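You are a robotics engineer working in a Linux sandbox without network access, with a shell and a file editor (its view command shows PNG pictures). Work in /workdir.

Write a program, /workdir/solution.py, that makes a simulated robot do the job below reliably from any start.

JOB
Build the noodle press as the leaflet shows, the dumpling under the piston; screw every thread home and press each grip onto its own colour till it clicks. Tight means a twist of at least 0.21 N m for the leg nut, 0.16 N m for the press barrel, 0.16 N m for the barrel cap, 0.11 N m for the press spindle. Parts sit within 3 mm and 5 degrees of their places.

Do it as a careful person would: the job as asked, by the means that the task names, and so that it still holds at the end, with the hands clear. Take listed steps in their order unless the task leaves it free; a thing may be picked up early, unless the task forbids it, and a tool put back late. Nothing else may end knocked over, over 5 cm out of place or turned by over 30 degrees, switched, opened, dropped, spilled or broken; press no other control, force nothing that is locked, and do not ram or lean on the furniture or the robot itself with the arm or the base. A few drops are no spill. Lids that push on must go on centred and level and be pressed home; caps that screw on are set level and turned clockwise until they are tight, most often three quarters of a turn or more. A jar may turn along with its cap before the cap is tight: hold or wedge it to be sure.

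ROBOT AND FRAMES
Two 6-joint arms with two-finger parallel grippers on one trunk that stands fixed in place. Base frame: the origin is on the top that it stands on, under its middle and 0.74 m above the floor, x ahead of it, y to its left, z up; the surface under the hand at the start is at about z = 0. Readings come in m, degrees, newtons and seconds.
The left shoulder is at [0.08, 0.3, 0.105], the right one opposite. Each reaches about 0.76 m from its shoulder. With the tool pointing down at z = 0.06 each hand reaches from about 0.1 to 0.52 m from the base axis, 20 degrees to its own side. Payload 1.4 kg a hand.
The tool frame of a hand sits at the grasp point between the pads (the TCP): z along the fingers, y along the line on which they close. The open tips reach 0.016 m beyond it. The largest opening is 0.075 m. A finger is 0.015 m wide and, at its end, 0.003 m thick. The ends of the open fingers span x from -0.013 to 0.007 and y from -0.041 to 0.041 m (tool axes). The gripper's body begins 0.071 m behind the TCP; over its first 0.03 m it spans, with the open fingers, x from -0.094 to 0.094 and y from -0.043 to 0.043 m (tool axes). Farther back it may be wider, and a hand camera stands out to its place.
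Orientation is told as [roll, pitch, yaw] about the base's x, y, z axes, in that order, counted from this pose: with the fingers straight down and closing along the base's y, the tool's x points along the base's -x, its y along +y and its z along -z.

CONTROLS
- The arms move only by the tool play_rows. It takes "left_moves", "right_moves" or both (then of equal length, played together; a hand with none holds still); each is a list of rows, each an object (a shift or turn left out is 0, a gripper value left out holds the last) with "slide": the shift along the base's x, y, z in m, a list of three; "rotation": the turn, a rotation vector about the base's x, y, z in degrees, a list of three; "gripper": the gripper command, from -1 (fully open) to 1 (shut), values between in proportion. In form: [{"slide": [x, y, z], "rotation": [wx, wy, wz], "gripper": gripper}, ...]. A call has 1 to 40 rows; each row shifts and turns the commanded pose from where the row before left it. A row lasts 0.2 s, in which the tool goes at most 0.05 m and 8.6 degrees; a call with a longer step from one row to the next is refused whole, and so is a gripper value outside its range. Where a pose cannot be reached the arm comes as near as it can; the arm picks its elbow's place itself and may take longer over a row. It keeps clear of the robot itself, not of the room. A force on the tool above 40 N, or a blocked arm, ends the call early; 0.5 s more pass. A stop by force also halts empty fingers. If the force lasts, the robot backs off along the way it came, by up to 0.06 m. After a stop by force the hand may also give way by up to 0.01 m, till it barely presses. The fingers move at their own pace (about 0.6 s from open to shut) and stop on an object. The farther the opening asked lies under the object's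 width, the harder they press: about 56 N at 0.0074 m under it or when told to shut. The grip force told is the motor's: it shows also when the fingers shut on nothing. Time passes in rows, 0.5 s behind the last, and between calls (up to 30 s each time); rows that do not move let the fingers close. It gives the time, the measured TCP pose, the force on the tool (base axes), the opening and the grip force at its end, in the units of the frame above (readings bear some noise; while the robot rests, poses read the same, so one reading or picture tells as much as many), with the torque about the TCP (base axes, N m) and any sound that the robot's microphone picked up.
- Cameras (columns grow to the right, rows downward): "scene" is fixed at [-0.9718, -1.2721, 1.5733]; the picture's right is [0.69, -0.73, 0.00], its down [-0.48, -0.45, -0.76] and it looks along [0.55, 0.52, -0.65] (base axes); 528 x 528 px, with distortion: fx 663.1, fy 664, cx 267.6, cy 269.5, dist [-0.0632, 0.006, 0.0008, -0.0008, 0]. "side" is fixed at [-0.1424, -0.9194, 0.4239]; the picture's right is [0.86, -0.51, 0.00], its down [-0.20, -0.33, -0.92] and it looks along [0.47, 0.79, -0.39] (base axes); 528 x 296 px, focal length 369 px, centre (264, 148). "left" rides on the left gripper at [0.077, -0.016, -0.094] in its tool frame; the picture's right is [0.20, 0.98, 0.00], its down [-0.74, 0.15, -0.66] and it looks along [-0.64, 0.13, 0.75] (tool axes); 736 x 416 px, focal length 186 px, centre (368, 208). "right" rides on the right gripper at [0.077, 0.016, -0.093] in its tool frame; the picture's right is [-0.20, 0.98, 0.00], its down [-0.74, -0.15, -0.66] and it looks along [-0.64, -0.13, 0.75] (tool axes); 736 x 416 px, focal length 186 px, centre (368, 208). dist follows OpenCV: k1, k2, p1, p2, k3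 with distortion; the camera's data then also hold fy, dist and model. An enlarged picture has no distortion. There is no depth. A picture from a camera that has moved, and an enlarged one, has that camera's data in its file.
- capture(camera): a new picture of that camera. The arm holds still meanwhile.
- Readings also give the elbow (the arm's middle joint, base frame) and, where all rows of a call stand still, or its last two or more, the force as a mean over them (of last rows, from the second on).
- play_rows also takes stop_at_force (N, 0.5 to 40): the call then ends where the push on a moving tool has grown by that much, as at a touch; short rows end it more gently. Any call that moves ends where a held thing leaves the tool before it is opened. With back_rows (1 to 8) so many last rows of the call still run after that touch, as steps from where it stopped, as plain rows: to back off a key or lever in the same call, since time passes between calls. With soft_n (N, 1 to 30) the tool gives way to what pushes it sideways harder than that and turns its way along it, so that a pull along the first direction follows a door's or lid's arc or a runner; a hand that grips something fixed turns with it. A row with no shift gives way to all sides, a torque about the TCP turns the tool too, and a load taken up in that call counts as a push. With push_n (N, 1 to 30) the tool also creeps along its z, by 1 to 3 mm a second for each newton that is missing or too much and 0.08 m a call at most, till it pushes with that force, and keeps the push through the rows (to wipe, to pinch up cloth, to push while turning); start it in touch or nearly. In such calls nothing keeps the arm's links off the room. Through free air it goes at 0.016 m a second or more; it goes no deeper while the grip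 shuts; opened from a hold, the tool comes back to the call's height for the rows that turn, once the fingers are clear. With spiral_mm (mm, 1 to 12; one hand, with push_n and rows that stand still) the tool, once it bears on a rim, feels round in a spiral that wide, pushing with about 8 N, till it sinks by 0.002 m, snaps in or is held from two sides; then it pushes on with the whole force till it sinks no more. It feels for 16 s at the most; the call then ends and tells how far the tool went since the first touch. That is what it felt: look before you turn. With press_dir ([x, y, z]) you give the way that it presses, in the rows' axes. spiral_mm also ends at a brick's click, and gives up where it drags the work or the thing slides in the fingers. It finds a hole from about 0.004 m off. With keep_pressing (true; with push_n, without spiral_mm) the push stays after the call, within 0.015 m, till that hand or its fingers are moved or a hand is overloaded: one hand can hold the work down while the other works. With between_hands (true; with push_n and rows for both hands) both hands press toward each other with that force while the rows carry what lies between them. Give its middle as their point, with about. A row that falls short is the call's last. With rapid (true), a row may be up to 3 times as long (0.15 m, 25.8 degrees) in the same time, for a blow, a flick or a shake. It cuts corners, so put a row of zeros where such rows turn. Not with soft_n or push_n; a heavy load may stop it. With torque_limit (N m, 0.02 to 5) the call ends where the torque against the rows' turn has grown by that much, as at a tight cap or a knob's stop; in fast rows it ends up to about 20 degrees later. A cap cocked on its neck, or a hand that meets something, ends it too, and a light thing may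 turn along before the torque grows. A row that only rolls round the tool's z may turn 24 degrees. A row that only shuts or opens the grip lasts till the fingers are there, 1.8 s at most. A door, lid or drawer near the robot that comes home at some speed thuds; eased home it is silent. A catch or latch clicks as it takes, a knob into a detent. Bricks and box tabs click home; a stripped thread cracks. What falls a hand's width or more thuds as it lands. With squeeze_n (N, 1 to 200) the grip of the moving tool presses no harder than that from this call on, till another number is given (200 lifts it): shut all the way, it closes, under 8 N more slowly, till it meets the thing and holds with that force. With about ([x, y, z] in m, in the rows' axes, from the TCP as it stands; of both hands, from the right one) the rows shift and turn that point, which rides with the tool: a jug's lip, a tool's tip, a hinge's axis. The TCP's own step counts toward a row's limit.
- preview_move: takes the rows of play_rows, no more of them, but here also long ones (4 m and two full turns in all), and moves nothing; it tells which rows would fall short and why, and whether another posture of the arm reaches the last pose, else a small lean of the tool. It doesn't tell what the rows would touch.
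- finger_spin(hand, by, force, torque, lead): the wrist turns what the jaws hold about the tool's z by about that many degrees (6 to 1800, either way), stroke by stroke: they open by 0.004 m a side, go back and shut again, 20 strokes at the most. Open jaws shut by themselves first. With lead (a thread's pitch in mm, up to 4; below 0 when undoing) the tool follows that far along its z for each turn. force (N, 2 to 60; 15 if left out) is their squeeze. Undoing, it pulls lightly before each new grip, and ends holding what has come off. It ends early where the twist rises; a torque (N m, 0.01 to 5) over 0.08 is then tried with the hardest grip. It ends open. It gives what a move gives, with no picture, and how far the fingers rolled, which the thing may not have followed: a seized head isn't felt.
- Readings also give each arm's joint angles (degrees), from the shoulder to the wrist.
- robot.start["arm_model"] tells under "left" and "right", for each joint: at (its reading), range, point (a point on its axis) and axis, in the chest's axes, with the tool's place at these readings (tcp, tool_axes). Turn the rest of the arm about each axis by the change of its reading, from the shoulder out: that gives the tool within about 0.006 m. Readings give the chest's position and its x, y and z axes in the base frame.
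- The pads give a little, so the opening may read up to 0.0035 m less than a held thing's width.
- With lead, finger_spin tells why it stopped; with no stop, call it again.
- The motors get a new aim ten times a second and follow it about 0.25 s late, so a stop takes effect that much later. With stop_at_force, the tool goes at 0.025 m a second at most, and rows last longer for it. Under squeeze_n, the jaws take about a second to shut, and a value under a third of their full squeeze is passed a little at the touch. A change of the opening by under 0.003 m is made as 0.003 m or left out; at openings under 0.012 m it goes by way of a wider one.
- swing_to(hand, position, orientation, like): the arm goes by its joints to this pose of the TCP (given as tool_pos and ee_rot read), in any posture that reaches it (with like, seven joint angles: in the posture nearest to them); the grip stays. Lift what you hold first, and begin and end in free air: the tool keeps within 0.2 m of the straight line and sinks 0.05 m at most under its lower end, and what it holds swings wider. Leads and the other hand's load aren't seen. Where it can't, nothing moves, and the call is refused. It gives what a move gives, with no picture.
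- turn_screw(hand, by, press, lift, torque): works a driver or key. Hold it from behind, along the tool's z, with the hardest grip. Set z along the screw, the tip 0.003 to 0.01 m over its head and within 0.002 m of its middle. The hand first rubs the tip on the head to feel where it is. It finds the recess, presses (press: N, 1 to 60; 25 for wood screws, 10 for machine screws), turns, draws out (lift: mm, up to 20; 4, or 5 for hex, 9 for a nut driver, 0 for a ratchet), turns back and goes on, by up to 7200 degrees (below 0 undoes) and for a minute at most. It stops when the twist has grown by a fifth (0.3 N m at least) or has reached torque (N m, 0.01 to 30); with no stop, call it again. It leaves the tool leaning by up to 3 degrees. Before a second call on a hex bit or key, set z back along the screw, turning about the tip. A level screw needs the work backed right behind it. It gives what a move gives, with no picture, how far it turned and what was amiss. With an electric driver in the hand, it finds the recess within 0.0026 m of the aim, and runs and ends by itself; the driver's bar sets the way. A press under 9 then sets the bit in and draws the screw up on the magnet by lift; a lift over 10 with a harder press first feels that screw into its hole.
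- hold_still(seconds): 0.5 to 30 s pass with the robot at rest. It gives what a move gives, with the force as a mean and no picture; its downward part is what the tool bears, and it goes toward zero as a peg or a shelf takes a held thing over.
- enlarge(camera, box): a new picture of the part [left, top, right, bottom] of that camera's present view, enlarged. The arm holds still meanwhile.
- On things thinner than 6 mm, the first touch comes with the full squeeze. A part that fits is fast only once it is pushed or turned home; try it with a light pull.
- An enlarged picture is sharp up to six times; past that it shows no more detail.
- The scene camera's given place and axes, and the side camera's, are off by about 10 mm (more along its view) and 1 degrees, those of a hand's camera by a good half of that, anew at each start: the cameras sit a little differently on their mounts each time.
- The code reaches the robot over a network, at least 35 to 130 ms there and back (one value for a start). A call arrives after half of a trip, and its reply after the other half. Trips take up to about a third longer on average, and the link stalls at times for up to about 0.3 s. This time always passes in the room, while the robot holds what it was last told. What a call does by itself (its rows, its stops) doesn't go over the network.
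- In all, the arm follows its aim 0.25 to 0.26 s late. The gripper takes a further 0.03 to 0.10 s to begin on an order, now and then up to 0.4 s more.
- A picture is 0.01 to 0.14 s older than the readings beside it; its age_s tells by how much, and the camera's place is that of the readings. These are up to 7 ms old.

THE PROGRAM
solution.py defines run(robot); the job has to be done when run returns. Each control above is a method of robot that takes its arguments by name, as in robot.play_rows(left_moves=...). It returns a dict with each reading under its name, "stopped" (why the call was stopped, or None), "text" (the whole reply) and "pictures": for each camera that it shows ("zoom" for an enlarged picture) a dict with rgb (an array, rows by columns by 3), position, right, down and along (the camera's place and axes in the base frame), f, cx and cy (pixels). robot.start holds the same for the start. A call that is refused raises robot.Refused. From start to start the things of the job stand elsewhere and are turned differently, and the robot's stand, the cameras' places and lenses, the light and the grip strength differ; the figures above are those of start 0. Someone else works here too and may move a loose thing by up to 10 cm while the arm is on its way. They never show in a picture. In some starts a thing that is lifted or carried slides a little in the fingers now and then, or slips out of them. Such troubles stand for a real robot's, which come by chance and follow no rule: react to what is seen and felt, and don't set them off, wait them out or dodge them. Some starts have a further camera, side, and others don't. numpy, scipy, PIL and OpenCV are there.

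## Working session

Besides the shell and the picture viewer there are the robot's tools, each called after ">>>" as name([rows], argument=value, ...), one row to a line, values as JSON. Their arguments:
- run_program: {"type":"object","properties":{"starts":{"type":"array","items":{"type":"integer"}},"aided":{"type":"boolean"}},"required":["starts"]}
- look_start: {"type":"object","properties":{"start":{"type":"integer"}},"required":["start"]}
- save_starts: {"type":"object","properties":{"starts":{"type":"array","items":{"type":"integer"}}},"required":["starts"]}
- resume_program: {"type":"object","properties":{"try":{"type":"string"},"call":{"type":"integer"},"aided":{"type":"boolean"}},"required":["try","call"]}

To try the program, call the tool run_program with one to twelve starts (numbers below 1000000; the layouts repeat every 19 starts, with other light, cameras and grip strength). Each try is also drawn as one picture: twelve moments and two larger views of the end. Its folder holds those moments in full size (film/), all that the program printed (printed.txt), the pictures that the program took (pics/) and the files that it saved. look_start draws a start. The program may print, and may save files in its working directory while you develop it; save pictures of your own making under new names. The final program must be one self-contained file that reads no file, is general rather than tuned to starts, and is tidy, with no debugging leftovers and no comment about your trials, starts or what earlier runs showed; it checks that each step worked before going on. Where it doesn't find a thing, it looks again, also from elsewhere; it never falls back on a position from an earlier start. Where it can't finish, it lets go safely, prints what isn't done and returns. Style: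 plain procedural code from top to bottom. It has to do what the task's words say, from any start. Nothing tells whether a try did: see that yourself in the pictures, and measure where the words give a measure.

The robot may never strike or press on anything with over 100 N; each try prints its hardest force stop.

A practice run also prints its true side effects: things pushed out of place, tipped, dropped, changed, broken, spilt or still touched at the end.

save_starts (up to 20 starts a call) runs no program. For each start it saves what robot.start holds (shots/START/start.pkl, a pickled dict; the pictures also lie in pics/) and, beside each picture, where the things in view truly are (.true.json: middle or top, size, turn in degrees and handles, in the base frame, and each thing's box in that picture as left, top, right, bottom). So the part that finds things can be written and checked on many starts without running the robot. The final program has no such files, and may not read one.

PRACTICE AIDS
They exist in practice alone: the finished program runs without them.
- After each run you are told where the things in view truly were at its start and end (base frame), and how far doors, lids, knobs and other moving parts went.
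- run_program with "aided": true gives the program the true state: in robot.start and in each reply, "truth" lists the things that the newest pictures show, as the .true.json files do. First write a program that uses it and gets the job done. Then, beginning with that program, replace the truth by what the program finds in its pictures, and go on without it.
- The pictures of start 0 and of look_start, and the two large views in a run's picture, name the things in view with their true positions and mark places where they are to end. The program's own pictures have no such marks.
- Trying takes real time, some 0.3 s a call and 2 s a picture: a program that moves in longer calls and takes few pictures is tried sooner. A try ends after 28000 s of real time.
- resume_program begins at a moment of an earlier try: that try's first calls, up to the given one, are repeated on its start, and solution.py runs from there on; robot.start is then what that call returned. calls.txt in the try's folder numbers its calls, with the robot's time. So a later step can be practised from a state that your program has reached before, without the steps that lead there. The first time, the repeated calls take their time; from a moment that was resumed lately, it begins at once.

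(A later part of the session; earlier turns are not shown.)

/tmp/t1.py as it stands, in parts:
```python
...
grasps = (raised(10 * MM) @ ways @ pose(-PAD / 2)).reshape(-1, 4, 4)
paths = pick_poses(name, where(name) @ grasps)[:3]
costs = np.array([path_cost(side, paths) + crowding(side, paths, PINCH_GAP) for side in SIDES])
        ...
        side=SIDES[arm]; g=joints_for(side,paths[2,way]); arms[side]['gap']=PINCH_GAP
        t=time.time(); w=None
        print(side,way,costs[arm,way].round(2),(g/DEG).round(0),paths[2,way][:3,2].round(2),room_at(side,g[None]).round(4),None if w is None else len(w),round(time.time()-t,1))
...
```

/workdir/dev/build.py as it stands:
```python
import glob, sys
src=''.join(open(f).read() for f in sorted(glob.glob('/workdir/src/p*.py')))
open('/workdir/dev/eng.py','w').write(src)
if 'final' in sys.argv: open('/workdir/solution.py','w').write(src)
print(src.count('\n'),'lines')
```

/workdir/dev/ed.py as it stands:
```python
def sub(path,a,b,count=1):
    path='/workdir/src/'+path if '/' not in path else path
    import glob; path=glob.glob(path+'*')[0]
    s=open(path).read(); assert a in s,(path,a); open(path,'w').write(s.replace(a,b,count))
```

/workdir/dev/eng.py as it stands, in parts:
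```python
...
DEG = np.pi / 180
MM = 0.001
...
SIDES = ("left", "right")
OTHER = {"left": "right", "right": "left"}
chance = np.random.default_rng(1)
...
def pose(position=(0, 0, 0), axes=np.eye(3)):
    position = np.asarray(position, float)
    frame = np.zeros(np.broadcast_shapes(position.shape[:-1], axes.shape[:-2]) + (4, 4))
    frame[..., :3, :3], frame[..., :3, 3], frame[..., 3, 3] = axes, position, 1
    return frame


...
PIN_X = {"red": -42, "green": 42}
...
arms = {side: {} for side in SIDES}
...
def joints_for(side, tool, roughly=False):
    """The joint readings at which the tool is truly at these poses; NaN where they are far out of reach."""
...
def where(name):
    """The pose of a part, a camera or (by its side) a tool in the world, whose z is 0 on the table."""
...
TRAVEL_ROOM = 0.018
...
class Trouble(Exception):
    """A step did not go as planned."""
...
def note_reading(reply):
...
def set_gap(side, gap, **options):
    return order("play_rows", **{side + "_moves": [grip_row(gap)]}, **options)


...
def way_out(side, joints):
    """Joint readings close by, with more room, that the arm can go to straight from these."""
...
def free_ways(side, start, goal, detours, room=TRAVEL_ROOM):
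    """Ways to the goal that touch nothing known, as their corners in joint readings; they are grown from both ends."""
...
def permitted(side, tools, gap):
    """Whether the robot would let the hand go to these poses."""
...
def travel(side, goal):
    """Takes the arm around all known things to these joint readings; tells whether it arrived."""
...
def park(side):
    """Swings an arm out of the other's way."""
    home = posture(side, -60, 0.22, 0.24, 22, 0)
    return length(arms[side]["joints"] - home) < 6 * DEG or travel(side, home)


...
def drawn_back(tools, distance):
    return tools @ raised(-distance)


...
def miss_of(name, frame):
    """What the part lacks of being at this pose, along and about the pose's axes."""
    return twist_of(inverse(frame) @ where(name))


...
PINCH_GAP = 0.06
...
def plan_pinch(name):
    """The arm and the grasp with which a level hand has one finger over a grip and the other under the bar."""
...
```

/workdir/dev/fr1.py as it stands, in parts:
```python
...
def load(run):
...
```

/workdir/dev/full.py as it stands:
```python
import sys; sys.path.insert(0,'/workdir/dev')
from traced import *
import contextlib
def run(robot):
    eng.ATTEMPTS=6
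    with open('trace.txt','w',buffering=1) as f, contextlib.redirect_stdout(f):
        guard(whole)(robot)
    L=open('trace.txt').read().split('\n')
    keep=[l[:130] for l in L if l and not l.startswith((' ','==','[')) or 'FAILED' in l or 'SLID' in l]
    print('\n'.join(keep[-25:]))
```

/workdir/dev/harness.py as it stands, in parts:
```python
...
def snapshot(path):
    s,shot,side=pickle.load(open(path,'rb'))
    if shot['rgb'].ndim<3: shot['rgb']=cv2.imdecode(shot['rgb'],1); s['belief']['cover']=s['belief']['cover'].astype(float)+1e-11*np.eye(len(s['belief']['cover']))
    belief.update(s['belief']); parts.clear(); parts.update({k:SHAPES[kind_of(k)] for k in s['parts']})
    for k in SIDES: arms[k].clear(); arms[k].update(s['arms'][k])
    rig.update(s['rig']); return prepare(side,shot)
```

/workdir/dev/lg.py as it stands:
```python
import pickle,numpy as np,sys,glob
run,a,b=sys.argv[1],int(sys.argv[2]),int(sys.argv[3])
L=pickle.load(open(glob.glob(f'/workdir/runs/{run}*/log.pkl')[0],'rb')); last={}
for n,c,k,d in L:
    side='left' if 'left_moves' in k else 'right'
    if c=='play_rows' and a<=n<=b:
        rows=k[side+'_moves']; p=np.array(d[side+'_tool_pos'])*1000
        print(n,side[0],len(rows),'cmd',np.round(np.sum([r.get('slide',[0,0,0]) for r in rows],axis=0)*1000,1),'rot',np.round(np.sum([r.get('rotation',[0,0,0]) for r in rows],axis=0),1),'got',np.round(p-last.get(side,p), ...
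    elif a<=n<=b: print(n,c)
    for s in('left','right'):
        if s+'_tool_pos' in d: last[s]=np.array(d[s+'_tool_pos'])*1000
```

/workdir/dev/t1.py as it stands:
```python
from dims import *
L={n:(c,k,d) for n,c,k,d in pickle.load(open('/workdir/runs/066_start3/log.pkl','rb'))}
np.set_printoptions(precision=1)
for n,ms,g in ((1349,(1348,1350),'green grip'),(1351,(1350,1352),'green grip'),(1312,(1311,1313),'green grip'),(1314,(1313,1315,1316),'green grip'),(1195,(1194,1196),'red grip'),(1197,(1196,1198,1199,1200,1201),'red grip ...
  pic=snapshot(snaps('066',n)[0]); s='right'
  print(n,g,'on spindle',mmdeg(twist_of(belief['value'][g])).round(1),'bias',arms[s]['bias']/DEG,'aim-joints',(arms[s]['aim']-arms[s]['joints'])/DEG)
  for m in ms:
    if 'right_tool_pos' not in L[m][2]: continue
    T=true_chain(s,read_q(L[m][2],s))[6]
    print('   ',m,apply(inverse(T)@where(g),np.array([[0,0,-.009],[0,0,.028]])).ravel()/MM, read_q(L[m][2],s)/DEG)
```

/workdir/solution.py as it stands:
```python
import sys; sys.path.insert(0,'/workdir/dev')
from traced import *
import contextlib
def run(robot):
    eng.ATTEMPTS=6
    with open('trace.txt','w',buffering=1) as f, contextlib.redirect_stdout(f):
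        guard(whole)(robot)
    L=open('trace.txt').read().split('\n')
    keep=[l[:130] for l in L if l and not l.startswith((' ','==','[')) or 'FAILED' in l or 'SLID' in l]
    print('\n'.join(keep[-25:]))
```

```bash
cd /workdir && PYTHONPATH=dev python - <<'E'
from ed import sub
sub('p5','def way_out(side, joints):','def way_out(side, joints, wanted=0.7 * TRAVEL_ROOM):')
sub('p5','''        if room > 0.7 * TRAVEL_ROOM:
            return
        twists''','''        if room > wanted:
            return
        twists''')
sub('p5','''    for share in (1, 0.8, 0.6):
        out, into = [start, *way_out(side, start)], [goal, *way_out(side, goal)]
        for _, corners in zip(range(8), free_ways(side, out[-1], into[-1], 150, share * TRAVEL_ROOM)):''','''    for wanted, room in TRAVEL_ROOM * np.array([(0.7, 1), (1.7, 0.8), (1.7, 0.6)]):
        out, into = [start, *way_out(side, start, wanted)], [goal, *way_out(side, goal, wanted)]
        for _, corners in zip(range(8), free_ways(side, out[-1], into[-1], 120, room)):''')
sub('pa','''        if costs[arm, way] < np.inf and permitted(SIDES[arm], paths[::-1, way], PINCH_GAP):
            return SIDES[arm], grasps[way]
''','''        side = SIDES[arm]
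        if costs[arm, way] < np.inf and permitted(side, paths[::-1, way], PINCH_GAP):
            park(OTHER[side])
            set_gap(side, PINCH_GAP, squeeze_n=200)
            if travel(side, joints_for(side, paths[2, way])):
                return side, grasps[way]
''')
sub('pa','''def plan_pinch(name):
    """The arm and the grasp with which a level hand has one finger over a grip and the other under the bar."""''','''def come_to_pinch(name):
    """Brings a level hand before a grip, to have one finger over it and the other under the bar; tells the arm and grasp."""''')
sub('pa','''    side, grasp = plan_pinch(name)
    park(OTHER[side])
    set_gap(side, PINCH_GAP, squeeze_n=200)
    if not travel(side, joints_for(side, drawn_back(where(name) @ grasp, 0.05))):
        raise Trouble("the way to it is blocked")
''','''    side, grasp = come_to_pinch(name)
''')
E
python dev/build.py; sed -i 's/w=None;/w=next(ways_to(side,g),None);/; s/; w=None$/; w=next(ways_to(side,g),None)/' /tmp/t1.py; python /tmp/t1.py | head -8; grep -n "plan_pinch" dev/*.py | grep -v eng.py; cat dev/traced.py | head -80
```

```text
2676 lines
[ 0.185 -0.135  0.231] [ 0.207 -0.099  0.169] [ 0.208 -0.099  0.   ]
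left 62 1.45 [ -89.  -16.   57. -133.   19.  -87.] [ 0.37 -0.93 -0.  ] [0.018] 4 2.8
left 21 1.96 [ -89.  -16.   57. -133.   42.   93.] [ 0.7  -0.72  0.  ] [0.018] 6 4.1
left 60 2.88 [ -82.  -20.   59. -133.    6.  -87.] [ 0.25 -0.97 -0.  ] [0.019] 3 2.5
left 58 2.98 [ -75.  -21.   60. -132.   -9.  -87.] [ 0.12 -0.99 -0.  ] [0.014] 3 2.6
left 56 3.26 [ -68.  -21.   60. -133.  -24.  -87.] [-0.01 -1.   -0.  ] [0.008] 4 0.8
left 54 4.0 [ -61.  -18.   59. -134.  -38.  -87.] [-0.14 -0.99 -0.01] [0.003] 3 0.3
left [ 61. -17.   2.  -9.  -1.   2.] [0.168 0.489 0.241]
dev/griptest.py:20:                    side,g=plan_pinch(name); w=[shown(side,drawn_back(where(name)@g,b),name,where(name)) for b in (.05,.03)]
dev/pinch1.py:7:            side,g=plan_pinch(name); paths=pick_poses(name,where(name)@g)[:3]
dev/traced.py:78:wrap('plan_pinch',None,lambda r,x,name: print('  ',now(),'pinch',name,r[0],yaws(),near_truth(name)))
from harness import *
import builtins
def near_truth(name):
    if name not in parts: return []
    return [(t[0][:2],t[1],t[2],t[3][0]) for t in truth_of(kind_of(name).split()[0] if 'grip' in name else kind_of(name)) if length(t[0]-middle_of(name))<.035][:1]
def wrap(fn,before=None,after=None):
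    f=getattr(eng,fn)
    def g(*a,**k):
        x=before(*a,**k) if before else None
        r=f(*a,**k)
        if after: after(r,x,*a,**k)
        return r
    setattr(eng,fn,g)
def now(): return '[%d t%.0f]'%(H['n'],H['last']['t'])
def F(side): r=H['last']; return 'F%s T%.2f g%.1f'%(np.round(r[side+'_wrist_force']).astype(int),r[side+'_ft_torque'][2],r[side+'_finger_gap']/MM)
def rel(name,holder,seat): return mmdeg(miss_of(name,where(holder)@seat)).round(1)[:5] if name in parts else None
wrap('take',lambda name,plan: print(now(),'take',name,plan['side'],'cost %.2f placing %.2f tilt %.0f'%(plan['cost'],plan['placing'],lean(plan['grasp']@DOWNWARD)/DEG),where(name)[:3,3].round(3)))
wrap('set_down',lambda side,name,frames: print(now(),'set down',name))
wrap('look_at_fit',lambda side,name,holder,seat: rel(name,holder,seat),lambda r,x,side,name,holder,seat: print('  ',now(),'fit',x,rel(name,holder,seat),F(side),near_truth(name)))
wrap('enter',None,lambda r,x,side,name,holder,seat: print('  ',now(),'entered' if r else 'NOT ENTERED',rel(name,holder,seat),F(side)))
wrap('wind',None,lambda r,x,side,name,angle,pace,*a,**o: print('  ',now(),'wind %.0f/%.0f tilt %.0f z%.1f'%(r[0]/DEG,angle/DEG,lean(where(side)@DOWNWARD)/DEG,where(name)[2,3]/MM),F(side),near_truth(name)))
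wrap('height_in_thread',None,lambda r,x,side,name,holder,seat: print('  ',now(),'height %.1f'%(r/MM)))
wrap('find',lambda name,*a: print(now(),'find',name),lambda r,x,name,*a: print(now(),'found',name,where(name)[:3,3].round(3),'lean %.0f'%(lean(where(name))/DEG),near_truth(name)))
def _done(r,x,name,holder,height):
    print(now(),'DONE' if r else 'FAILED',name,near_truth(name)); checkpoint(name)
wrap('install',None,_done)
def do(*names):
    for step in STEPS:
        if step[0] in names: assert eng.install(*step)
wrap('lower',None,lambda r,x,side,name,frame: print('  ',now(),'lowered',mmdeg(miss_of(name,frame)).round(1)[:5],F(side),near_truth(name)))
def _stock(r,x):
    compare(H['truth']) if H['truth'] else None; checkpoint('stock')
wrap('take_stock',None,_stock)
_fl=eng.fit_loosely
def _loose(name,picture,dev,*a):
    r=_fl(name,picture,dev,*a)
    if r and abs(dev[0]-.0025)<1e-6: print('  ',now(),'way round',name,'%.2f'%r['match'])
    return r
eng.fit_loosely=_loose
_tk=eng.track
def _track(name,picture):
    v=belief['value'][name]; r=_tk(name,picture)
    if belief['parent'][name] in SIDES:
        d=twist_of(inverse(v)@belief['value'][name])
        if length(d[3:5])>5*DEG or length(d[:3])>4*MM: print('  ',now(),'SLID',name,'%.2f'%r,mmdeg(d).round(1))
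    return r
eng.track=_track
def whole(robot):
    H['last']=robot.start; H['truth']=robot.start.get('truth',[]); H['show']=1
    eng.run(robot)

wrap('look_from_elsewhere',None,lambda r,x,side,name: print('  ',now(),'looked from elsewhere',name,'%.2f'%r,near_truth(name)))

_lr=eng.likely_rests
def _likely(name,picture,spots):
    g=_lr(name,picture,spots)
    st=state(); st['belief']=belief|{'cover':belief['cover'].astype(np.float32)}; st['comb']=(name,spots,H['truth'])
    pickle.dump((st,{'rgb':cv2.imencode('.jpg',picture['rgb'],[cv2.IMWRITE_JPEG_QUALITY,97])[1],'f':picture['f'],'cx':picture['centre'][0]+.5,'cy':picture['centre'][1]+.5},picture['side']),open('c%04d.pkl'%H['n'],'wb'))
    if g[0][0]>.45: print('  ',now(),'comb',['%.2f'%a for a,b in g],g[0][1][:3,3].round(3))
    return g
eng.likely_rests=_likely
def all_truth(name): return [(t[0][:2],t[2],t[3][0]) for t in truth_of(kind_of(name).split()[0] if 'grip' in name else kind_of(name))]
wrap('comb',lambda name,*a: print('  ',now(),'combing; truth',all_truth(name)))
def stress(names,seed=0,sigma=.05):
    rng=np.random.default_rng(seed); left=set(names); _hover=eng.hover
    def hover(side,name,goals,rise,sweep=0.):
        if name in left and rise!=.02:
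            left.discard(name); way=reachable_goals(side,name,goals,rise,sweep)[0]
            for _ in range(20):
                if travel(side,joints_for(side,pose([*rng.normal(size=2)*sigma,rise+rng.uniform(.0,.03)])@tool_for(name,goals[way]))): break
            print(now(),'DROP',name,'at',where(name)[:3,3].round(3),'base',where('base')[:2,3].round(3))
            lose(name); set_gap(side,arms[side]['gap']+.01); raise Trouble('dropped')
        return _hover(side,name,goals,rise,sweep)
    eng.hover=hover

def yaws(): return [t['yaw'] for w in ('press spindle','barrel cap','press barrel','press base') for t in H['truth'] if t['name']==w]
wrap('tighten',lambda side,name,*a: print('  ',now(),'tighten',name,yaws()),lambda r,x,side,name,*a: print('  ',now(),'tightened',r,'twist %.2f'%twist_on(side,name),F(side),yaws()))
wrap('plan_pinch',None,lambda r,x,name: print('  ',now(),'pinch',name,r[0],yaws(),near_truth(name)))
wrap('wind',None,lambda r,x,side,name,angle,*a,**o: print('  ',now(),'nip %.1f twist %.2f'%(r[0]/DEG,twist_on(side,name)),F(side),yaws()) if name=='spindle' and abs(angle)<4*DEG else 0)
```

```bash
cd /workdir && cat src/p8_fitting.py; grep -n "" runs/100_start18/trace.txt | sed -n '/take green grip right cost 0.66/,/pinch green/p' | cut -d: -f2- | grep -v "way round" | cut -c1-150
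```

```text
# ---------------------------------------------------------------- putting parts in

ENTRIES = {
    # heights over the seat in mm at which the part meets its mouth and at which the hand has taken it far enough,
    # the radius of the fit (below 0 if the part has the hole), and the tilt in degrees with which it is worked in
    "dish": (3.5, 0, 40, 0),
    "leg": (22, 0, 9.9, 15),
    "plate": (25.6, 0, -4.75, 0),
    "nut": (15.6, 7, -4, 12),
    "die": (7, 0, 27, 6),
    "barrel": (7, 5.6, -31, 6),
    "dumpling": (75, 54, 21, 0),
    "piston": (39, 2, 24, 7),
    "cap": (10, 8, -28, 6),
    "spindle": (21, 18, 6, 0),
    "red grip": (17.7, 4, -3.8, 12),
    "green grip": (17.7, 4, -3.8, 12),
}


def move_part(side, name, frames, pace=0.5, touch=False):
    """Takes the held part through these poses."""
    return play(side, joints_for(side, tool_for(name, frames)), pace, touch=touch)


def tipped(name, mouth, azimuth, shift, height, share=1.0):
    """The part over its mouth, tipped toward the azimuth, its lowest point that far past the wall and that high."""
    radius, tilt = ENTRIES[kind_of(name)][2:]
    toe = pose([abs(radius) * MM, 0, 0])
    return (mouth @ spin(2, azimuth) @ pose([np.sign(radius) * shift, 0, height]) @ toe @ spin(1, share * tilt * DEG)
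            @ inverse(toe) @ spin(2, -azimuth))


def tip_in(side, name, mouth, azimuth):
    """Dips one edge of the part past the rim, slides it against the wall and stands the part up."""
    radius, tilt = ENTRIES[kind_of(name)][2:]
    aside, dip = min(3.5, 0.5 * abs(radius)) * MM, min(2.2, abs(radius) * tilt * DEG) * MM
    for height in (7 * MM, 2.5 * MM, -dip):
        move_part(side, name, tipped(name, mouth, azimuth, -aside, height))
    move_part(side, name, tipped(name, mouth, azimuth, 5 * MM, -dip), 0.08, touch=True)
    upright = [tipped(name, mouth, azimuth, 4.5 * MM, -dip - (1 - share) * 2 * MM, share) for share in (0.5, 0)]
    move_part(side, name, np.array([*upright, mouth @ raised(-5 * MM)]), 0.3, touch=True)


def tipping_ways(side, name, mouth):
    """The azimuths toward which the part can be tipped, the easiest first; a grip must not push the spindle loose."""
    azimuths = np.arange(45, 405, 90 if kind_of(name) == "leg" else 30) * DEG
    if "grip" in name:
        pushes = -(mouth @ spin(2, azimuths))[:, :3, 0]
        azimuths = azimuths[np.cross((mouth - where("spindle"))[:3, 3], pushes)[:, 2] < 0.012]
    tools = tool_for(name, np.array([[tipped(name, mouth, one, shift, -2 * MM) for one in azimuths] for shift in (-4 * MM, 6 * MM)]))
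    costs = path_cost(side, tools)
    room = clearance(side, joints_for(side, tools[0]), arms[side]["gap"])
    return [azimuths[index] for index in np.argsort(costs) if costs[index] < np.inf and room[index] > -0.5 * MM]


def work_down(side, name, frame):
    """Lowers a part that has entered, and rocks a leg or the plate where it jams on the way."""
    lower(side, name, frame)
    for _ in range(3 * (kind_of(name) in ("leg", "plate"))):
        jammed = 2 * MM < miss_of(name, frame)[2] < (ENTRIES[kind_of(name)][0] - 4) * MM
        if not jammed or height_over_table(where(side), CAMERA_BALLS) < 4 * MM:
            return
        angles = np.linspace(0, 4 * np.pi, 25)[1:]
        sway = np.c_[np.cos(angles), np.sin(angles), -angles / 8, np.sin(angles), np.cos(angles), np.sin(angles / 2)]
        move_part(side, name, where(name) @ nudge(sway * spread(2, 2, 1.5, 1)), 0.25, touch=True)
        lower(side, name, frame)


def slack_of(name):
    """How far off its seat's axis a part may seem to be when it has gone in."""
    return {"dish": 3.5, "dumpling": 4, "piston": 2}.get(name, 1.4) * MM


def aim_at(side, name, mouth, attempt, felt):
    """Where to try the mouth this time; pictures err most along the line of sight, which the rim's felt height shows."""
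    sight = mouth[:3, 3] - where(side + " camera")[:3, 3]
    sight /= length(sight)
    unsure = min(attempt, 4) / 4
    deeper = felt * sight[2] / max(sight[2] ** 2, 0.25) * chance.uniform(1 - unsure, 1) + chance.normal() * unsure * 0.8 * MM
    aside = chance.normal(size=6) * unsure * spread(0.5, 0, 0, min(1.5, 0.04 / parts[name]["girth"]))
    return pose(deeper * sight) @ mouth @ nudge(aside)


def push_in(side, name, mouth):
    """Centres the part over the mouth and lowers it straight; a level hand, as on a grip, gives way the most."""
    move_part(side, name, mouth @ raised(5 * MM))
    settle(side, tool_for(name, mouth @ raised(2 * MM)), 0.7 * MM)
    move_part(side, name, mouth @ raised((-8 if "grip" in name else -4.5) * MM), 0.05, touch=True)
    if name == "spindle":
        move_part(side, name, mouth @ raised(-4 * MM) @ spin(2, -np.array([5, 10, 15, 20]) * DEG), 0.5, touch=True)


def holds_fast(side):
    """Pulls lightly, and tells whether the held part has caught in its thread."""
    heights = []
    for _ in range(3):
        slide_to(side, raised(2.5 * MM) @ where(side), 0.1, touch=True)
        heights.append(where(side)[2, 3])
    if heights[-1] - heights[0] > 3 * MM:
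        return False
    slide_to(side, raised(-1 * MM) @ where(side), 0.1, touch=True)
    return True


def enter(side, name, holder, seat):
    """Works the held part into the mouth over its seat, as far as the hand can take it; tells whether it went in."""
    height, enough, _, tilt = ENTRIES[kind_of(name)]
    shallow = height - enough < 3.2
    by_turns = shallow or "grip" in name
    felt = 0.0
    for attempt in range(8):
        mouth = aim_at(side, name, where(holder) @ seat @ raised(height * MM), attempt, felt)
        if strain(side, tool_for(name, mouth @ raised(-5 * MM))) == np.inf:
            break
        ways = tipping_ways(side, name, mouth) if tilt and not (by_turns and attempt % 2 == 0) else []
        if ways:
            tip_in(side, name, mouth, ways[attempt // (1 + by_turns) % min(len(ways), 4)])
        else:
            push_in(side, name, mouth)
        doubt("base", spread(0.4, 0, 0, 0.2))
        for needed in (2.5 * MM, 0.8 * MM):
            if miss_of(name, mouth)[2] < -needed and not shallow:
                work_down(side, name, where(holder) @ seat @ raised(enough * MM))
                if miss_of(name, mouth)[2] < -6.5 * MM and length(miss_of(name, mouth)[:2]) < 5 * MM:
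                    return True
            look_at_fit(side, name, holder, seat)
            mouth = where(holder) @ seat @ raised(height * MM)
            miss = miss_of(name, mouth)
            centred = length(miss[:2]) < slack_of(name) * (1 + attempt / 6)
            if centred and name != "spindle" and miss[2] < (0 if shallow else -min(6, 0.6 * (height - enough))) * MM:
                return True
            if shallow or not centred or miss[2] > -0.8 * MM:
                break
        if shallow and length(miss[:2]) < 4 * MM and holds_fast(side):
            return True
        felt = np.clip(miss[2] + 0.4 * MM, -2 * MM, 2 * MM)
        slide_to(side, raised(8 * MM - miss_of(name, mouth)[2]) @ where(side), 0.2)
        look_at_fit(side, name, holder, seat)
    slide_to(side, raised(0.025) @ where(side), 0.2)
    return False


def look_at_fit(side, name, holder, seat):
    around = np.vstack([corners_of(name), apply(where(holder) @ seat, parts[name]["corners"])])
    matches = inspect(side, holder, name, around=around)
    if rig["base astray"] and matches[0] < SEEN:
        lose("base")
        raise Trouble("the base is no longer where it was")
    check_held(side, name, matches[1])
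[1062 t1685] take green grip right cost 0.66 placing 0.19 tilt 68 [ 0.153 -0.547  0.01 ]
   [1082 t1711] SLID green grip 0.78 [ -0.   -8.9   3.7 -17.4  -0.2  -0.2]
   [1082 t1711] fit [-0.8 -1.4 30.7  0.1 -0.1] [ -0.8  -9.9  34.4 -17.4  -0.2] F[0 2 2] T-0.04 g19.3 []
   [1085 t1715] fit [-0.2  1.2 28.2  0.2  0. ] [-0.6  0.6 28.4  0.5 -0.3] F[ 0 -1  1] T0.06 g19.3 []
   [1092 t1722] fit [ 0.3 -1.  16.5 -1.4 -0.2] [ 0.3  1.8 19.9 -0.4 -1.5] F[-3 -4 10] T0.01 g19.3 []
   [1094 t1724] SLID green grip 0.73 [ 0.1  4.9 -1.  16.9  0.8  0.1]
   [1094 t1724] fit [ 0.4  3.9 25.5 -0.1 -1.3] [-0.1  5.7 20.4 17.5 -0.2] F[1 0 2] T0.05 g19.3 []
   [1101 t1734] lowered [-1.3  6.1 -2.2  1.8  0.6] F[-2 -3  3] T-0.01 g19.3 []
   [1102 t1734] fit [-1.3  6.1  1.8  1.8  0.6] [-0.8  6.9  3.1  1.5  0.7] F[-2 -3  3] T-0.01 g19.3 []
   [1104 t1737] fit [ 0.2  4.7 25.1  1.2  0.6] [ 0.3  5.  24.6  0.8  0.5] F[ 0 -1 -2] T-0.01 g19.3 []
   [1110 t1743] fit [-0.1 -3.4 17.8 -1.5 -0.5] [-0.3 -3.6 18.3 -1.5 -0.5] F[-2  0  4] T-0.06 g19.3 []
   [1112 t1745] fit [-0.2 -4.  25.3 -1.4 -0.5] [-0.7 -3.7 25.  -2.8 -0.6] F[ 0 -1 -2] T-0.01 g19.3 []
   [1118 t1753] fit [ 1.  -1.9 17.9 -1.3 -0.5] [ 0.8 -2.5 18.3 -1.4 -0.5] F[1 1 3] T0.04 g19.3 []
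   [1120 t1754] fit [ 1.3 -3.3 25.9 -1.3 -0.5] [ 1.2 -2.8 25.9 -1.4 -0.4] F[ 0 -1 -2] T0.00 g19.3 []
   [1126 t1761] fit [ 0.6 -2.7 17.6 -1.8 -0.7] [ 0.7 -2.8 18.1 -1.8 -0.8] F[ 0 -2  4] T0.03 g19.3 []
   [1128 t1763] fit [-0.2 -2.4 25.  -1.6 -0.8] [-0.1 -2.1 24.5 -1.6 -0.8] F[ 0  0 -3] T-0.03 g19.3 []
   [1134 t1771] fit [-1.7 -2.7 17.5 -1.4  0.3] [-1.5 -3.3 18.2 -2.9  0.7] F[-2 -1  3] T0.01 g19.3 []
   [1136 t1773] fit [-2.4 -2.6 24.5 -2.8  0.7] [-2.2 -2.  23.9 -2.2  0.5] F[ 0 -1 -2] T0.01 g19.3 []
   [1142 t1779] fit [ 1.4 -3.6 17.8 -1.7 -0.5] [ 0.3 -3.6 18.1 -1.6 -0.6] F[ 0 -2  4] T0.04 g19.3 []
   [1144 t1781] fit [ 0.1 -4.7 25.4 -1.7 -0.6] [ 0.5 -4.4 25.  -1.6 -0.7] F[ 0 -1 -4] T0.00 g19.3 []
   [1150 t1789] fit [-1.6 -3.9 17.5 -1.6 -0.3] [-2.  -4.1 18.  -1.6 -0.2] F[3 2 2] T0.03 g19.3 []
   [1152 t1791] fit [-4.1 -5.3 25.8 -1.5 -0.4] [-3.3 -5.2 25.6 -1.5 -0.4] F[-1  0 -2] T-0.03 g19.3 []
   [1153 t1793] NOT ENTERED [-4.7 -6.6 51.3 -1.6 -0.5] F[ 0 -1 -2] T-0.06 g19.3
green grip: it did not go in
[1153 t1793] set down green grip
   [1159 t1804] lowered [ 0.2 -2.1 -2.4 -0.3 -0. ] F[ 0  0 -1] T0.02 g19.3 []
[1162 t1806] take green grip right cost 1.50 placing 0.34 tilt 68 [ 0.083 -0.551  0.01 ]
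   [1180 t1827] fit [-0.6  0.5 27.4  0.4  0. ] [-0.4 -0.2 27.3 -1.2  0.2] F[ 1 -1  0] T0.01 g19.4 []
   [1186 t1833] fit [ 0.8 -3.  17.5 -1.5 -0.3] [ 1.2 -3.3 18.  -1.8 -0.2] F[-1  0  4] T-0.05 g19.4 []
   [1188 t1835] fit [ 0.8 -3.8 28.2 -1.8 -0.2] [ 1.  -4.1 28.  -1.9 -0.2] F[0 1 0] T-0.05 g19.4 []
   [1194 t1843] fit [-1.8 -2.9 17.8 -0.9 -0.2] [-1.8 -3.4 18.  -0.9 -0.2] F[-1 -1  3] T0.00 g19.4 []
   [1196 t1845] fit [-1.6 -3.9 26.8 -0.9 -0.3] [-1.6 -3.5 26.8 -0.9 -0.3] F[ 0 -1 -1] T-0.04 g19.4 []
   [1202 t1851] fit [ 1.  -3.9 17.7 -1.9 -0.5] [ 1.4 -1.9 17.2  0.2 -1. ] F[-1 -1  4] T0.05 g19.4 []
   [1204 t1853] fit [ 1.8 -4.  24.3  0.4 -1. ] [ 0.8 -5.  24.5 -1.8 -1. ] F[ 0  0 -2] T0.01 g19.4 []
   [1210 t1861] fit [ 3.8 -2.  17.7 -1.6 -0.4] [ 4.  -2.4 18.  -1.9 -0.4] F[-1  2  3] T-0.03 g19.4 []
   [1212 t1863] fit [ 5.9 -2.5 24.6 -1.8 -0.3] [ 5.6 -2.4 24.4 -1.7 -0.3] F[-1 -1 -3] T0.06 g19.4 []
   [1220 t1873] lowered [-2.1 -5.1 -0.  -0.8 -0.4] F[-3 -2  3] T-0.01 g19.4 []
   [1220 t1873] entered [-2.1 -5.1  4.  -0.8 -0.4] F[-3 -2  3] T-0.01 g19.4
   [1226 t1882] pinch green grip left [60.0, 3.0, -85.0, 78.0] []
```

```bash
cd /workdir && sed -i "s/wrap('plan_pinch'/wrap('come_to_pinch'/" dev/traced.py && python dev/lg.py 100_start18 1180 1212 j | cut -c1-200; cat > /tmp/t2.py <<'E'
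import sys; sys.path.insert(0,'/workdir/dev')
from harness import *
import eng
log=pickle.load(open('/workdir/runs/100_start18/log.pkl','rb'))
import os
name='green grip'
for n,c,kw,d in log:
    if 1180<=n<=1221:
        p='/workdir/runs/100_start18/s%04d.pkl'%n
        if os.path.exists(p): snapshot(p)
        elif 'left_tool_pos' in d: note_reading(d)
        seat=pose([PIN_X['green']*MM,0,61.3*MM])
        m=miss_of(name,where('spindle')@seat)
        print(n,c[:5],(m[:3]/MM).round(1),(where(name)[:3,3]/MM).round(1),(arms['right']['joints']/DEG).round(1),np.round(d.get('right_wrist_force',0)))
print(where('right').round(2))
E
python /tmp/t2.py
```

```text
1180 enlarge
1181 enlarge
1182 r 3 cmd [-3.5 -0.3 -7.3] rot [-0.8  2.6  0.1] got [-1.3  2.9 -3.8] F [0.6, -1.5, -1.0] gap 0.0194  {} [ 62 -39   0 119  33 102   5]
1183 r 2 cmd [ 0.8 -1.  -2.1] rot [-0.3 -1.   0.5] got [ 0.6 -1.8 -2.6] F [-0.2, 1.8, 1.7] gap 0.0194  {} [ 62 -40   0 120  33 102   5]
1184 r 2 cmd [ 0.6 -1.  -1.9] rot [-0.5  0.2 -0.1] got [ 0.9 -1.1 -1.6] F [-1.2, 0.1, 0.4] gap 0.0194  {} [ 61 -40   0 120  33 102   5]
1185 r 5 cmd [ 1.   1.7 -5.9] rot [ 1.  -0.6  0. ] got [ 1.5  2.1 -1.9] F [-0.6, 0.4, 4.2] gap 0.0194  {} [ 61 -40   0 122  30 102   4]
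1186 enlarge
1187 r 4 cmd [ 0.9  0.5 12.1] rot [ 0.5 -0.  -0.3] got [ 0.7  0.2 10.3] F [-0.5, 1.2, 0.0] gap 0.0194  {} [ 61 -39   0 120  32 102   4]
1188 enlarge
1189 r 6 cmd [1.2 3.5 0.8] rot [-11.2   7.8   0.1] got [2.5 3.3 0.3] F [-0.1, -0.1, -2.0] gap 0.0194  {} [ 60 -27   0 104  49 101   5]
1190 r 2 cmd [ 0.5  1.9 -3. ] rot [ 0.5 -0.6  0.5] got [-1.3 -0.7 -6.4] F [0.3, -0.2, 0.8] gap 0.0194  {} [ 60 -28   0 105  48 101   5]
1191 r 2 cmd [ 1.8 -1.1 -3.1] rot [-0.2 -0.5 -0.4] got [ 1.   0.8 -2.7] F [0.5, 1.1, 1.8] gap 0.0194  {} [ 60 -28   0 106  47 101   5]
1192 r 5 cmd [-6.3 -8.6 -3.7] rot [-0.9  0.9  0.1] got [-3.1 -5.9  0.9] F [1.1, 1.5, 2.2] gap 0.0194  {} [ 60 -30   0 107  48 101   5]
1193 r 8 cmd [ 2.4  3.2 -3.5] rot [11.  -6.7 -0.3] got [ 1.5  0.4 -2.3] F [-1.0, -1.0, 2.9] gap 0.0194  {} [ 60 -40   0 121  32 102   5]
1194 enlarge
1195 r 4 cmd [ 1.  -1.1 10.7] rot [-0.1 -0.  -0. ] got [0.5 0.5 8.9] F [-0.1, -0.9, -1.4] gap 0.0194  {} [ 60 -39   0 119  33 101   5]
1196 enlarge
1197 r 2 cmd [-3.5 -1.9 -4.1] rot [-0.6  0.7 -0.4] got [-3.5 -1.5 -1.6] F [1.8, 1.0, 0.9] gap 0.0194  {} [ 61 -39   0 119  34 101   5]
1198 r 2 cmd [ 1.   3.5 -0.5] rot [ 0.8 -0.4  0.1] got [-1.5  0.7 -6.2] F [0.2, -0.8, 0.9] gap 0.0194  {} [ 61 -39   0 120  34 102   5]
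1199 r 2 cmd [-1.2  0.8  0.6] rot [0.4 0.2 0.5] got [0.5 0.4 0.4] F [0.0, 1.0, 1.2] gap 0.0194  {} [ 61 -39   0 120  34 102   5]
1200 r 2 cmd [ 2.7 -1.8  0.7] rot [-0.5 -0.8 -0.6] got [ 0.8 -0.1  0.5] F [-0.2, 1.6, 2.0] gap 0.0194  {} [ 61 -39   0 120  33 102   5]
1201 r 7 cmd [ -1.2   0.3 -10.5] rot [0.1 0.2 0.3] got [ 1.8  2.2 -2.4] F [-0.7, -0.9, 4.5] gap 0.0194  {} [ 61 -40   0 122  30 102   5]
1202 enlarge
1203 r 4 cmd [ 1.   1.3 12.9] rot [ 0.7 -0.4 -0.1] got [1.4 1.7 7.1] F [-0.3, -0.3, -2.3] gap 0.0194  {} [ 61 -39   0 120  31 102   5]
1204 enlarge
1205 r 5 cmd [-4.5 -6.4 -0.1] rot [ 8.5 -6.3 -0.3] got [ -7.1 -10.4  -3. ] F [1.1, 0.8, 1.3] gap 0.0194  {} [ 62 -49   0 132  20 104   4]
1206 r 2 cmd [-1.1  2.7 -4.4] rot [0.9 0.6 0. ] got [ 0.3  3.2 -4.1] F [-0.3, 0.2, 1.2] gap 0.0194  {} [ 63 -50   0 133  18 104   4]
1207 r 2 cmd [-1.5 -0.3 -5.7] rot [-0.7  0.3  0.4] got [-0.2  1.2 -2. ] F [-0.3, -1.4, 0.0] gap 0.0194  {} [ 63 -50   0 134  17 104   4]
1208 r 5 cmd [4.  7.6 3.5] rot [ 0.4 -0.4  0.3] got [2.2 5.  2.1] F [-0.8, -1.0, 1.5] gap 0.0194  {} [ 63 -48   0 133  17 104   4]
1209 r 8 cmd [-2.2 -4.6 -6.3] rot [-10.6   6.8  -0.3] got [0.2 1.1 0.1] F [-1.1, 2.4, 3.0] gap 0.0194  {} [ 63 -40   0 122  31 103   5]
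1210 enlarge
1211 r 4 cmd [ 1.3  3.8 13.4] rot [ 1.1 -1.2  0.1] got [-1.7  1.8  6.6] F [-0.6, -1.1, -2.8] gap 0.0194  {} [ 63 -39   0 120  32 103   5]
1212 enlarge
1180 enlar [ 0.1 -0.4 27.3] [228.  -63.3 257.3] [ 61.4 -39.8  29.4 -57.2 -12.3  -4.2] 0
1181 enlar [ 0.1 -0.4 27.3] [228.  -63.3 257.3] [ 61.4 -39.8  29.4 -57.2 -12.3  -4.2] 0
1182 play_ [ 1.8  2.3 23.5] [226.5 -60.5 253.5] [ 62.  -39.1  29.4 -57.  -12.6  -5.2] [ 1. -2. -1.]
1183 play_ [ 0.5  1.6 20.8] [226.4 -61.9 250.9] [ 61.6 -39.5  30.  -57.1 -12.3  -5. ] [-0.  2.  2.]
1184 play_ [-0.1  0.3 19.2] [227.3 -63.1 249.2] [ 61.2 -39.5  30.1 -56.9 -12.1  -4.8] [-1.  0.  0.]
1185 play_ [ 3.1 -0.  17.5] [229.2 -60.4 247.5] [ 61.1 -40.4  32.3 -59.8 -11.9  -4.4] [-1.  0.  4.]
1186 enlar [ 3.5  0.3 17.9] [229.2 -60.3 248. ] [ 61.1 -40.4  32.3 -59.8 -11.9  -4.4] 0
1187 play_ [ 3.9 -0.2 28.2] [229.8 -60.1 258.2] [ 61.  -39.5  29.6 -58.1 -11.9  -4.5] [-0.  1.  0.]
1188 enlar [ 4.2 -0.2 28. ] [229.9 -59.9 258.1] [ 61.  -39.5  29.6 -58.1 -11.9  -4.5] 0
1189 play_ [ 2.8 -0.7 27.2] [229.7 -61.3 257.3] [ 60.4 -27.4  14.  -41.2 -11.1  -4.7] [-0. -0. -2.]
1190 play_ [ 1.4  0.1 20.8] [228.3 -62.2 250.9] [ 60.4 -27.7  15.3 -41.5 -10.8  -4.8] [ 0. -0.  1.]
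1191 play_ [ 2.7 -0.4 18.2] [229.4 -61.3 248.2] [ 60.3 -27.9  16.3 -42.5 -10.9  -4.7] [0. 1. 2.]
1192 play_ [-3.8 -0.7 19. ] [226.4 -67.  249.1] [ 60.1 -29.6  17.2 -42.3 -10.7  -4.7] [1. 2. 2.]
1193 play_ [ 2.4 -2.5 17.8] [231.  -62.7 247.8] [ 60.3 -39.9  31.3 -58.5 -11.4  -4.7] [-1. -1.  3.]
1194 enlar [ 2.8 -2.7 18. ] [231.2 -62.5 248. ] [ 60.3 -39.9  31.3 -58.5 -11.4  -4.7] 0
1195 play_ [ 3.4 -2.5 26.8] [231.4 -61.9 256.9] [ 60.2 -39.   28.9 -56.9 -11.3  -4.7] [-0. -1. -1.]
1196 enlar [ 3.  -2.4 26.8] [231.3 -62.  256.8] [ 60.2 -39.   28.9 -56.9 -11.3  -4.7] 0
1197 play_ [-0.3 -0.6 25.1] [228.1 -63.9 255.2] [ 60.7 -39.4  28.9 -56.1 -11.4  -4.7] [2. 1. 1.]
1198 play_ [-0.7  0.8 18.9] [226.6 -63.5 248.9] [ 61.4 -39.3  29.7 -56.1 -12.   -4.8] [ 0. -1.  1.]
1199 play_ [ 0.1  1.5 19.3] [226.5 -62.5 249.3] [ 61.1 -39.3  29.8 -56.4 -11.5  -5. ] [0. 1. 1.]
1200 play_ [ 0.4  0.5 19.8] [227.5 -62.7 249.9] [ 61.1 -39.3  29.9 -56.6 -11.9  -5. ] [-0.  2.  2.]
1201 play_ [ 4.1 -0.  17.7] [229.7 -59.9 247.7] [ 61.1 -40.5  32.4 -60.  -12.1  -5. ] [-1. -1.  4.]
1202 enlar [ 2.2  0.8 17.2] [228.1 -61.1 247.3] [ 61.1 -40.5  32.4 -60.  -12.1  -5. ] 0
1203 play_ [ 4.3  0.7 24.3] [229.2 -59.4 254.3] [ 61.  -39.3  30.3 -58.9 -11.9  -4.9] [-0. -0. -2.]
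1204 enlar [ 5.1 -0.6 24.5] [230.8 -59.2 254.6] [ 61.  -39.3  30.3 -58.9 -11.9  -4.9] 0
1205 play_ [-5.3 -0.8 25.2] [225.7 -68.2 255.2] [ 62.3 -49.2  41.6 -69.5 -13.6  -4.4] [1. 1. 1.]
1206 play_ [-2.   0.6 21.3] [226.3 -64.7 251.3] [ 62.6 -49.5  43.3 -71.7 -13.8  -4.4] [-0.  0.  1.]
1207 play_ [-0.9  1.3 19.3] [226.1 -63.4 249.4] [ 62.8 -49.6  44.  -72.5 -13.9  -4.5] [-0. -1.  0.]
1208 play_ [ 4.5  2.  21.5] [228.3 -58.4 251.6] [ 63.1 -48.1  43.2 -73.2 -14.3  -4.4] [-1. -1.  2.]
1209 play_ [ 2.9  3.2 17.7] [226.5 -59.2 247.7] [ 62.6 -40.1  32.  -59.4 -13.4  -5.1] [-1.  2.  3.]
1210 enlar [ 3.4  3.3 18. ] [226.6 -58.8 248.1] [ 62.6 -40.1  32.  -59.4 -13.4  -5.1] 0
1211 play_ [ 4.   5.1 24.6] [225.4 -57.3 254.6] [ 63.  -39.4  30.1 -58.2 -13.4  -5.1] [-1. -1. -3.]
1212 enlar [ 3.7  4.7 24.4] [225.6 -57.6 254.4] [ 63.  -39.4  30.1 -58.2 -13.4  -5.1] 0
1213 play_ [ 0.9  1.2 22.8] [227.2 -61.8 252.9] [ 62.2 -38.7  28.9 -56.2 -13.3  -5.2] [-1.  0. -3.]
1214 play_ [-0.9 -1.1 19.9] [228.2 -64.5 250. ] [ 61.7 -39.1  29.6 -56.2 -13.2  -5.2] [-0.  2.  2.]
1215 play_ [ 0.  -1.7 19.4] [229.3 -64.  249.5] [ 61.5 -38.9  29.7 -56.4 -13.1  -5.2] [-1.  0. -1.]
1216 play_ [ 0.8 -2.  18.8] [229.9 -63.5 248.8] [ 61.1 -38.7  29.6 -56.4 -12.5  -5.1] [-1. -1. -2.]
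1217 play_ [ 3.3 -2.8 14.7] [231.8 -61.7 244.7] [ 61.3 -39.5  31.8 -59.  -13.   -5.1] [1. 1. 2.]
1218 play_ [ 3.8 -3.3 10.5] [232.5 -61.6 240.5] [ 61.2 -39.6  32.8 -59.7 -13.1  -5.2] [0. 1. 1.]
1219 play_ [ 4.3 -3.5  7.1] [232.9 -61.3 237.2] [ 61.  -40.   33.9 -60.7 -12.9  -5.1] [-2.  1.  3.]
1220 play_ [ 4.4 -3.3  4. ] [232.9 -61.1 234. ] [ 61.  -40.1  34.5 -61.  -12.7  -5.1] [-3. -2.  3.]
1221 play_ [ 6.1 -3.1  4.1] [233.5 -59.5 234.1] [ 61.4 -40.   34.8 -61.7 -13.2  -5.2] [1. 0. 2.]
[[-0.29 -0.69  0.66  0.22]
 [-0.26  0.73  0.64 -0.07]
 [-0.92  0.01 -0.39  0.25]
 [ 0.    0.    0.    1.  ]]
```

```bash
cd /workdir && tail -1 runs/100_start17/trace.txt; ls -l --time-style=full-iso runs/100_start17/{trace.txt,ck_*,s0*} | awk '{print $7,$9}' | sort | sed -n '1p;$p'; ls -l --time-style=full-iso runs/100_start18/{trace.txt,ck_*,s0*} | awk '{print $7,$9}' | sort | sed -n '1p;$p'; for r in 096_start11 096_start15 097_start11 097_start16; do tail -1 runs/$r/trace.txt;  ls -l --time-style=full-iso runs/$r/s*.pkl | awk '{print $7,$9}' | sort | sed -n '1p;$p'; done; df -h /workdir | tail -1; du -sh runs
```

```text
== [1195] end  sim 1799 real 2091 (waiting 1949)
03:37:15.300597925 runs/100_start17/s0063.pkl
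04:10:58.039250630 runs/100_start17/trace.txt
03:37:11.352772180 runs/100_start18/s0071.pkl
04:13:44.727578315 runs/100_start18/trace.txt
== [584] end  sim 910 real 928 (waiting 873)
01:59:16.486190439 runs/096_start11/s0068.pkl
02:13:37.150939110 runs/096_start11/s0583.pkl
== [1172] end  sim 1798 real 2074 (waiting 1933)
01:59:17.576145494 runs/096_start15/s0070.pkl
02:32:43.058720648 runs/096_start15/s1171.pkl
== [1117] end  sim 1786 real 2048 (waiting 1918)
02:36:48.221696445 runs/097_start11/s0065.pkl
03:09:46.324889081 runs/097_start11/s1114.pkl
== [749] end  sim 1064 real 1086 (waiting 965)
02:36:50.211268437 runs/097_start16/s0068.pkl
02:53:36.747928333 runs/097_start16/s0733.pkl
/dev/vda        252G  7.7G   74G  10% /
6.1G	runs
```

```bash
cd /workdir && PYTHONPATH=dev python - <<'E'
from ed import sub
sub('p8','''    deeper = felt * sight[2] / max(sight[2] ** 2, 0.25) * chance.uniform(1 - unsure, 1) + chance.normal() * unsure * 0.8 * MM
''','''    deeper = felt * sight[2] / max(sight[2] ** 2, 0.25) * chance.uniform(1 - unsure, 1)
    deeper += chance.normal() * unsure * 0.6 * MM / max(abs(sight[2]), 0.28)
''')
E
python dev/build.py && cp dev/full.py solution.py; (while true; do free -m | awk '/Mem/{print strftime("%T"),$3}'; sleep 60; done > /tmp/mem.txt 2>&1 &)
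```

```text
2677 lines
```

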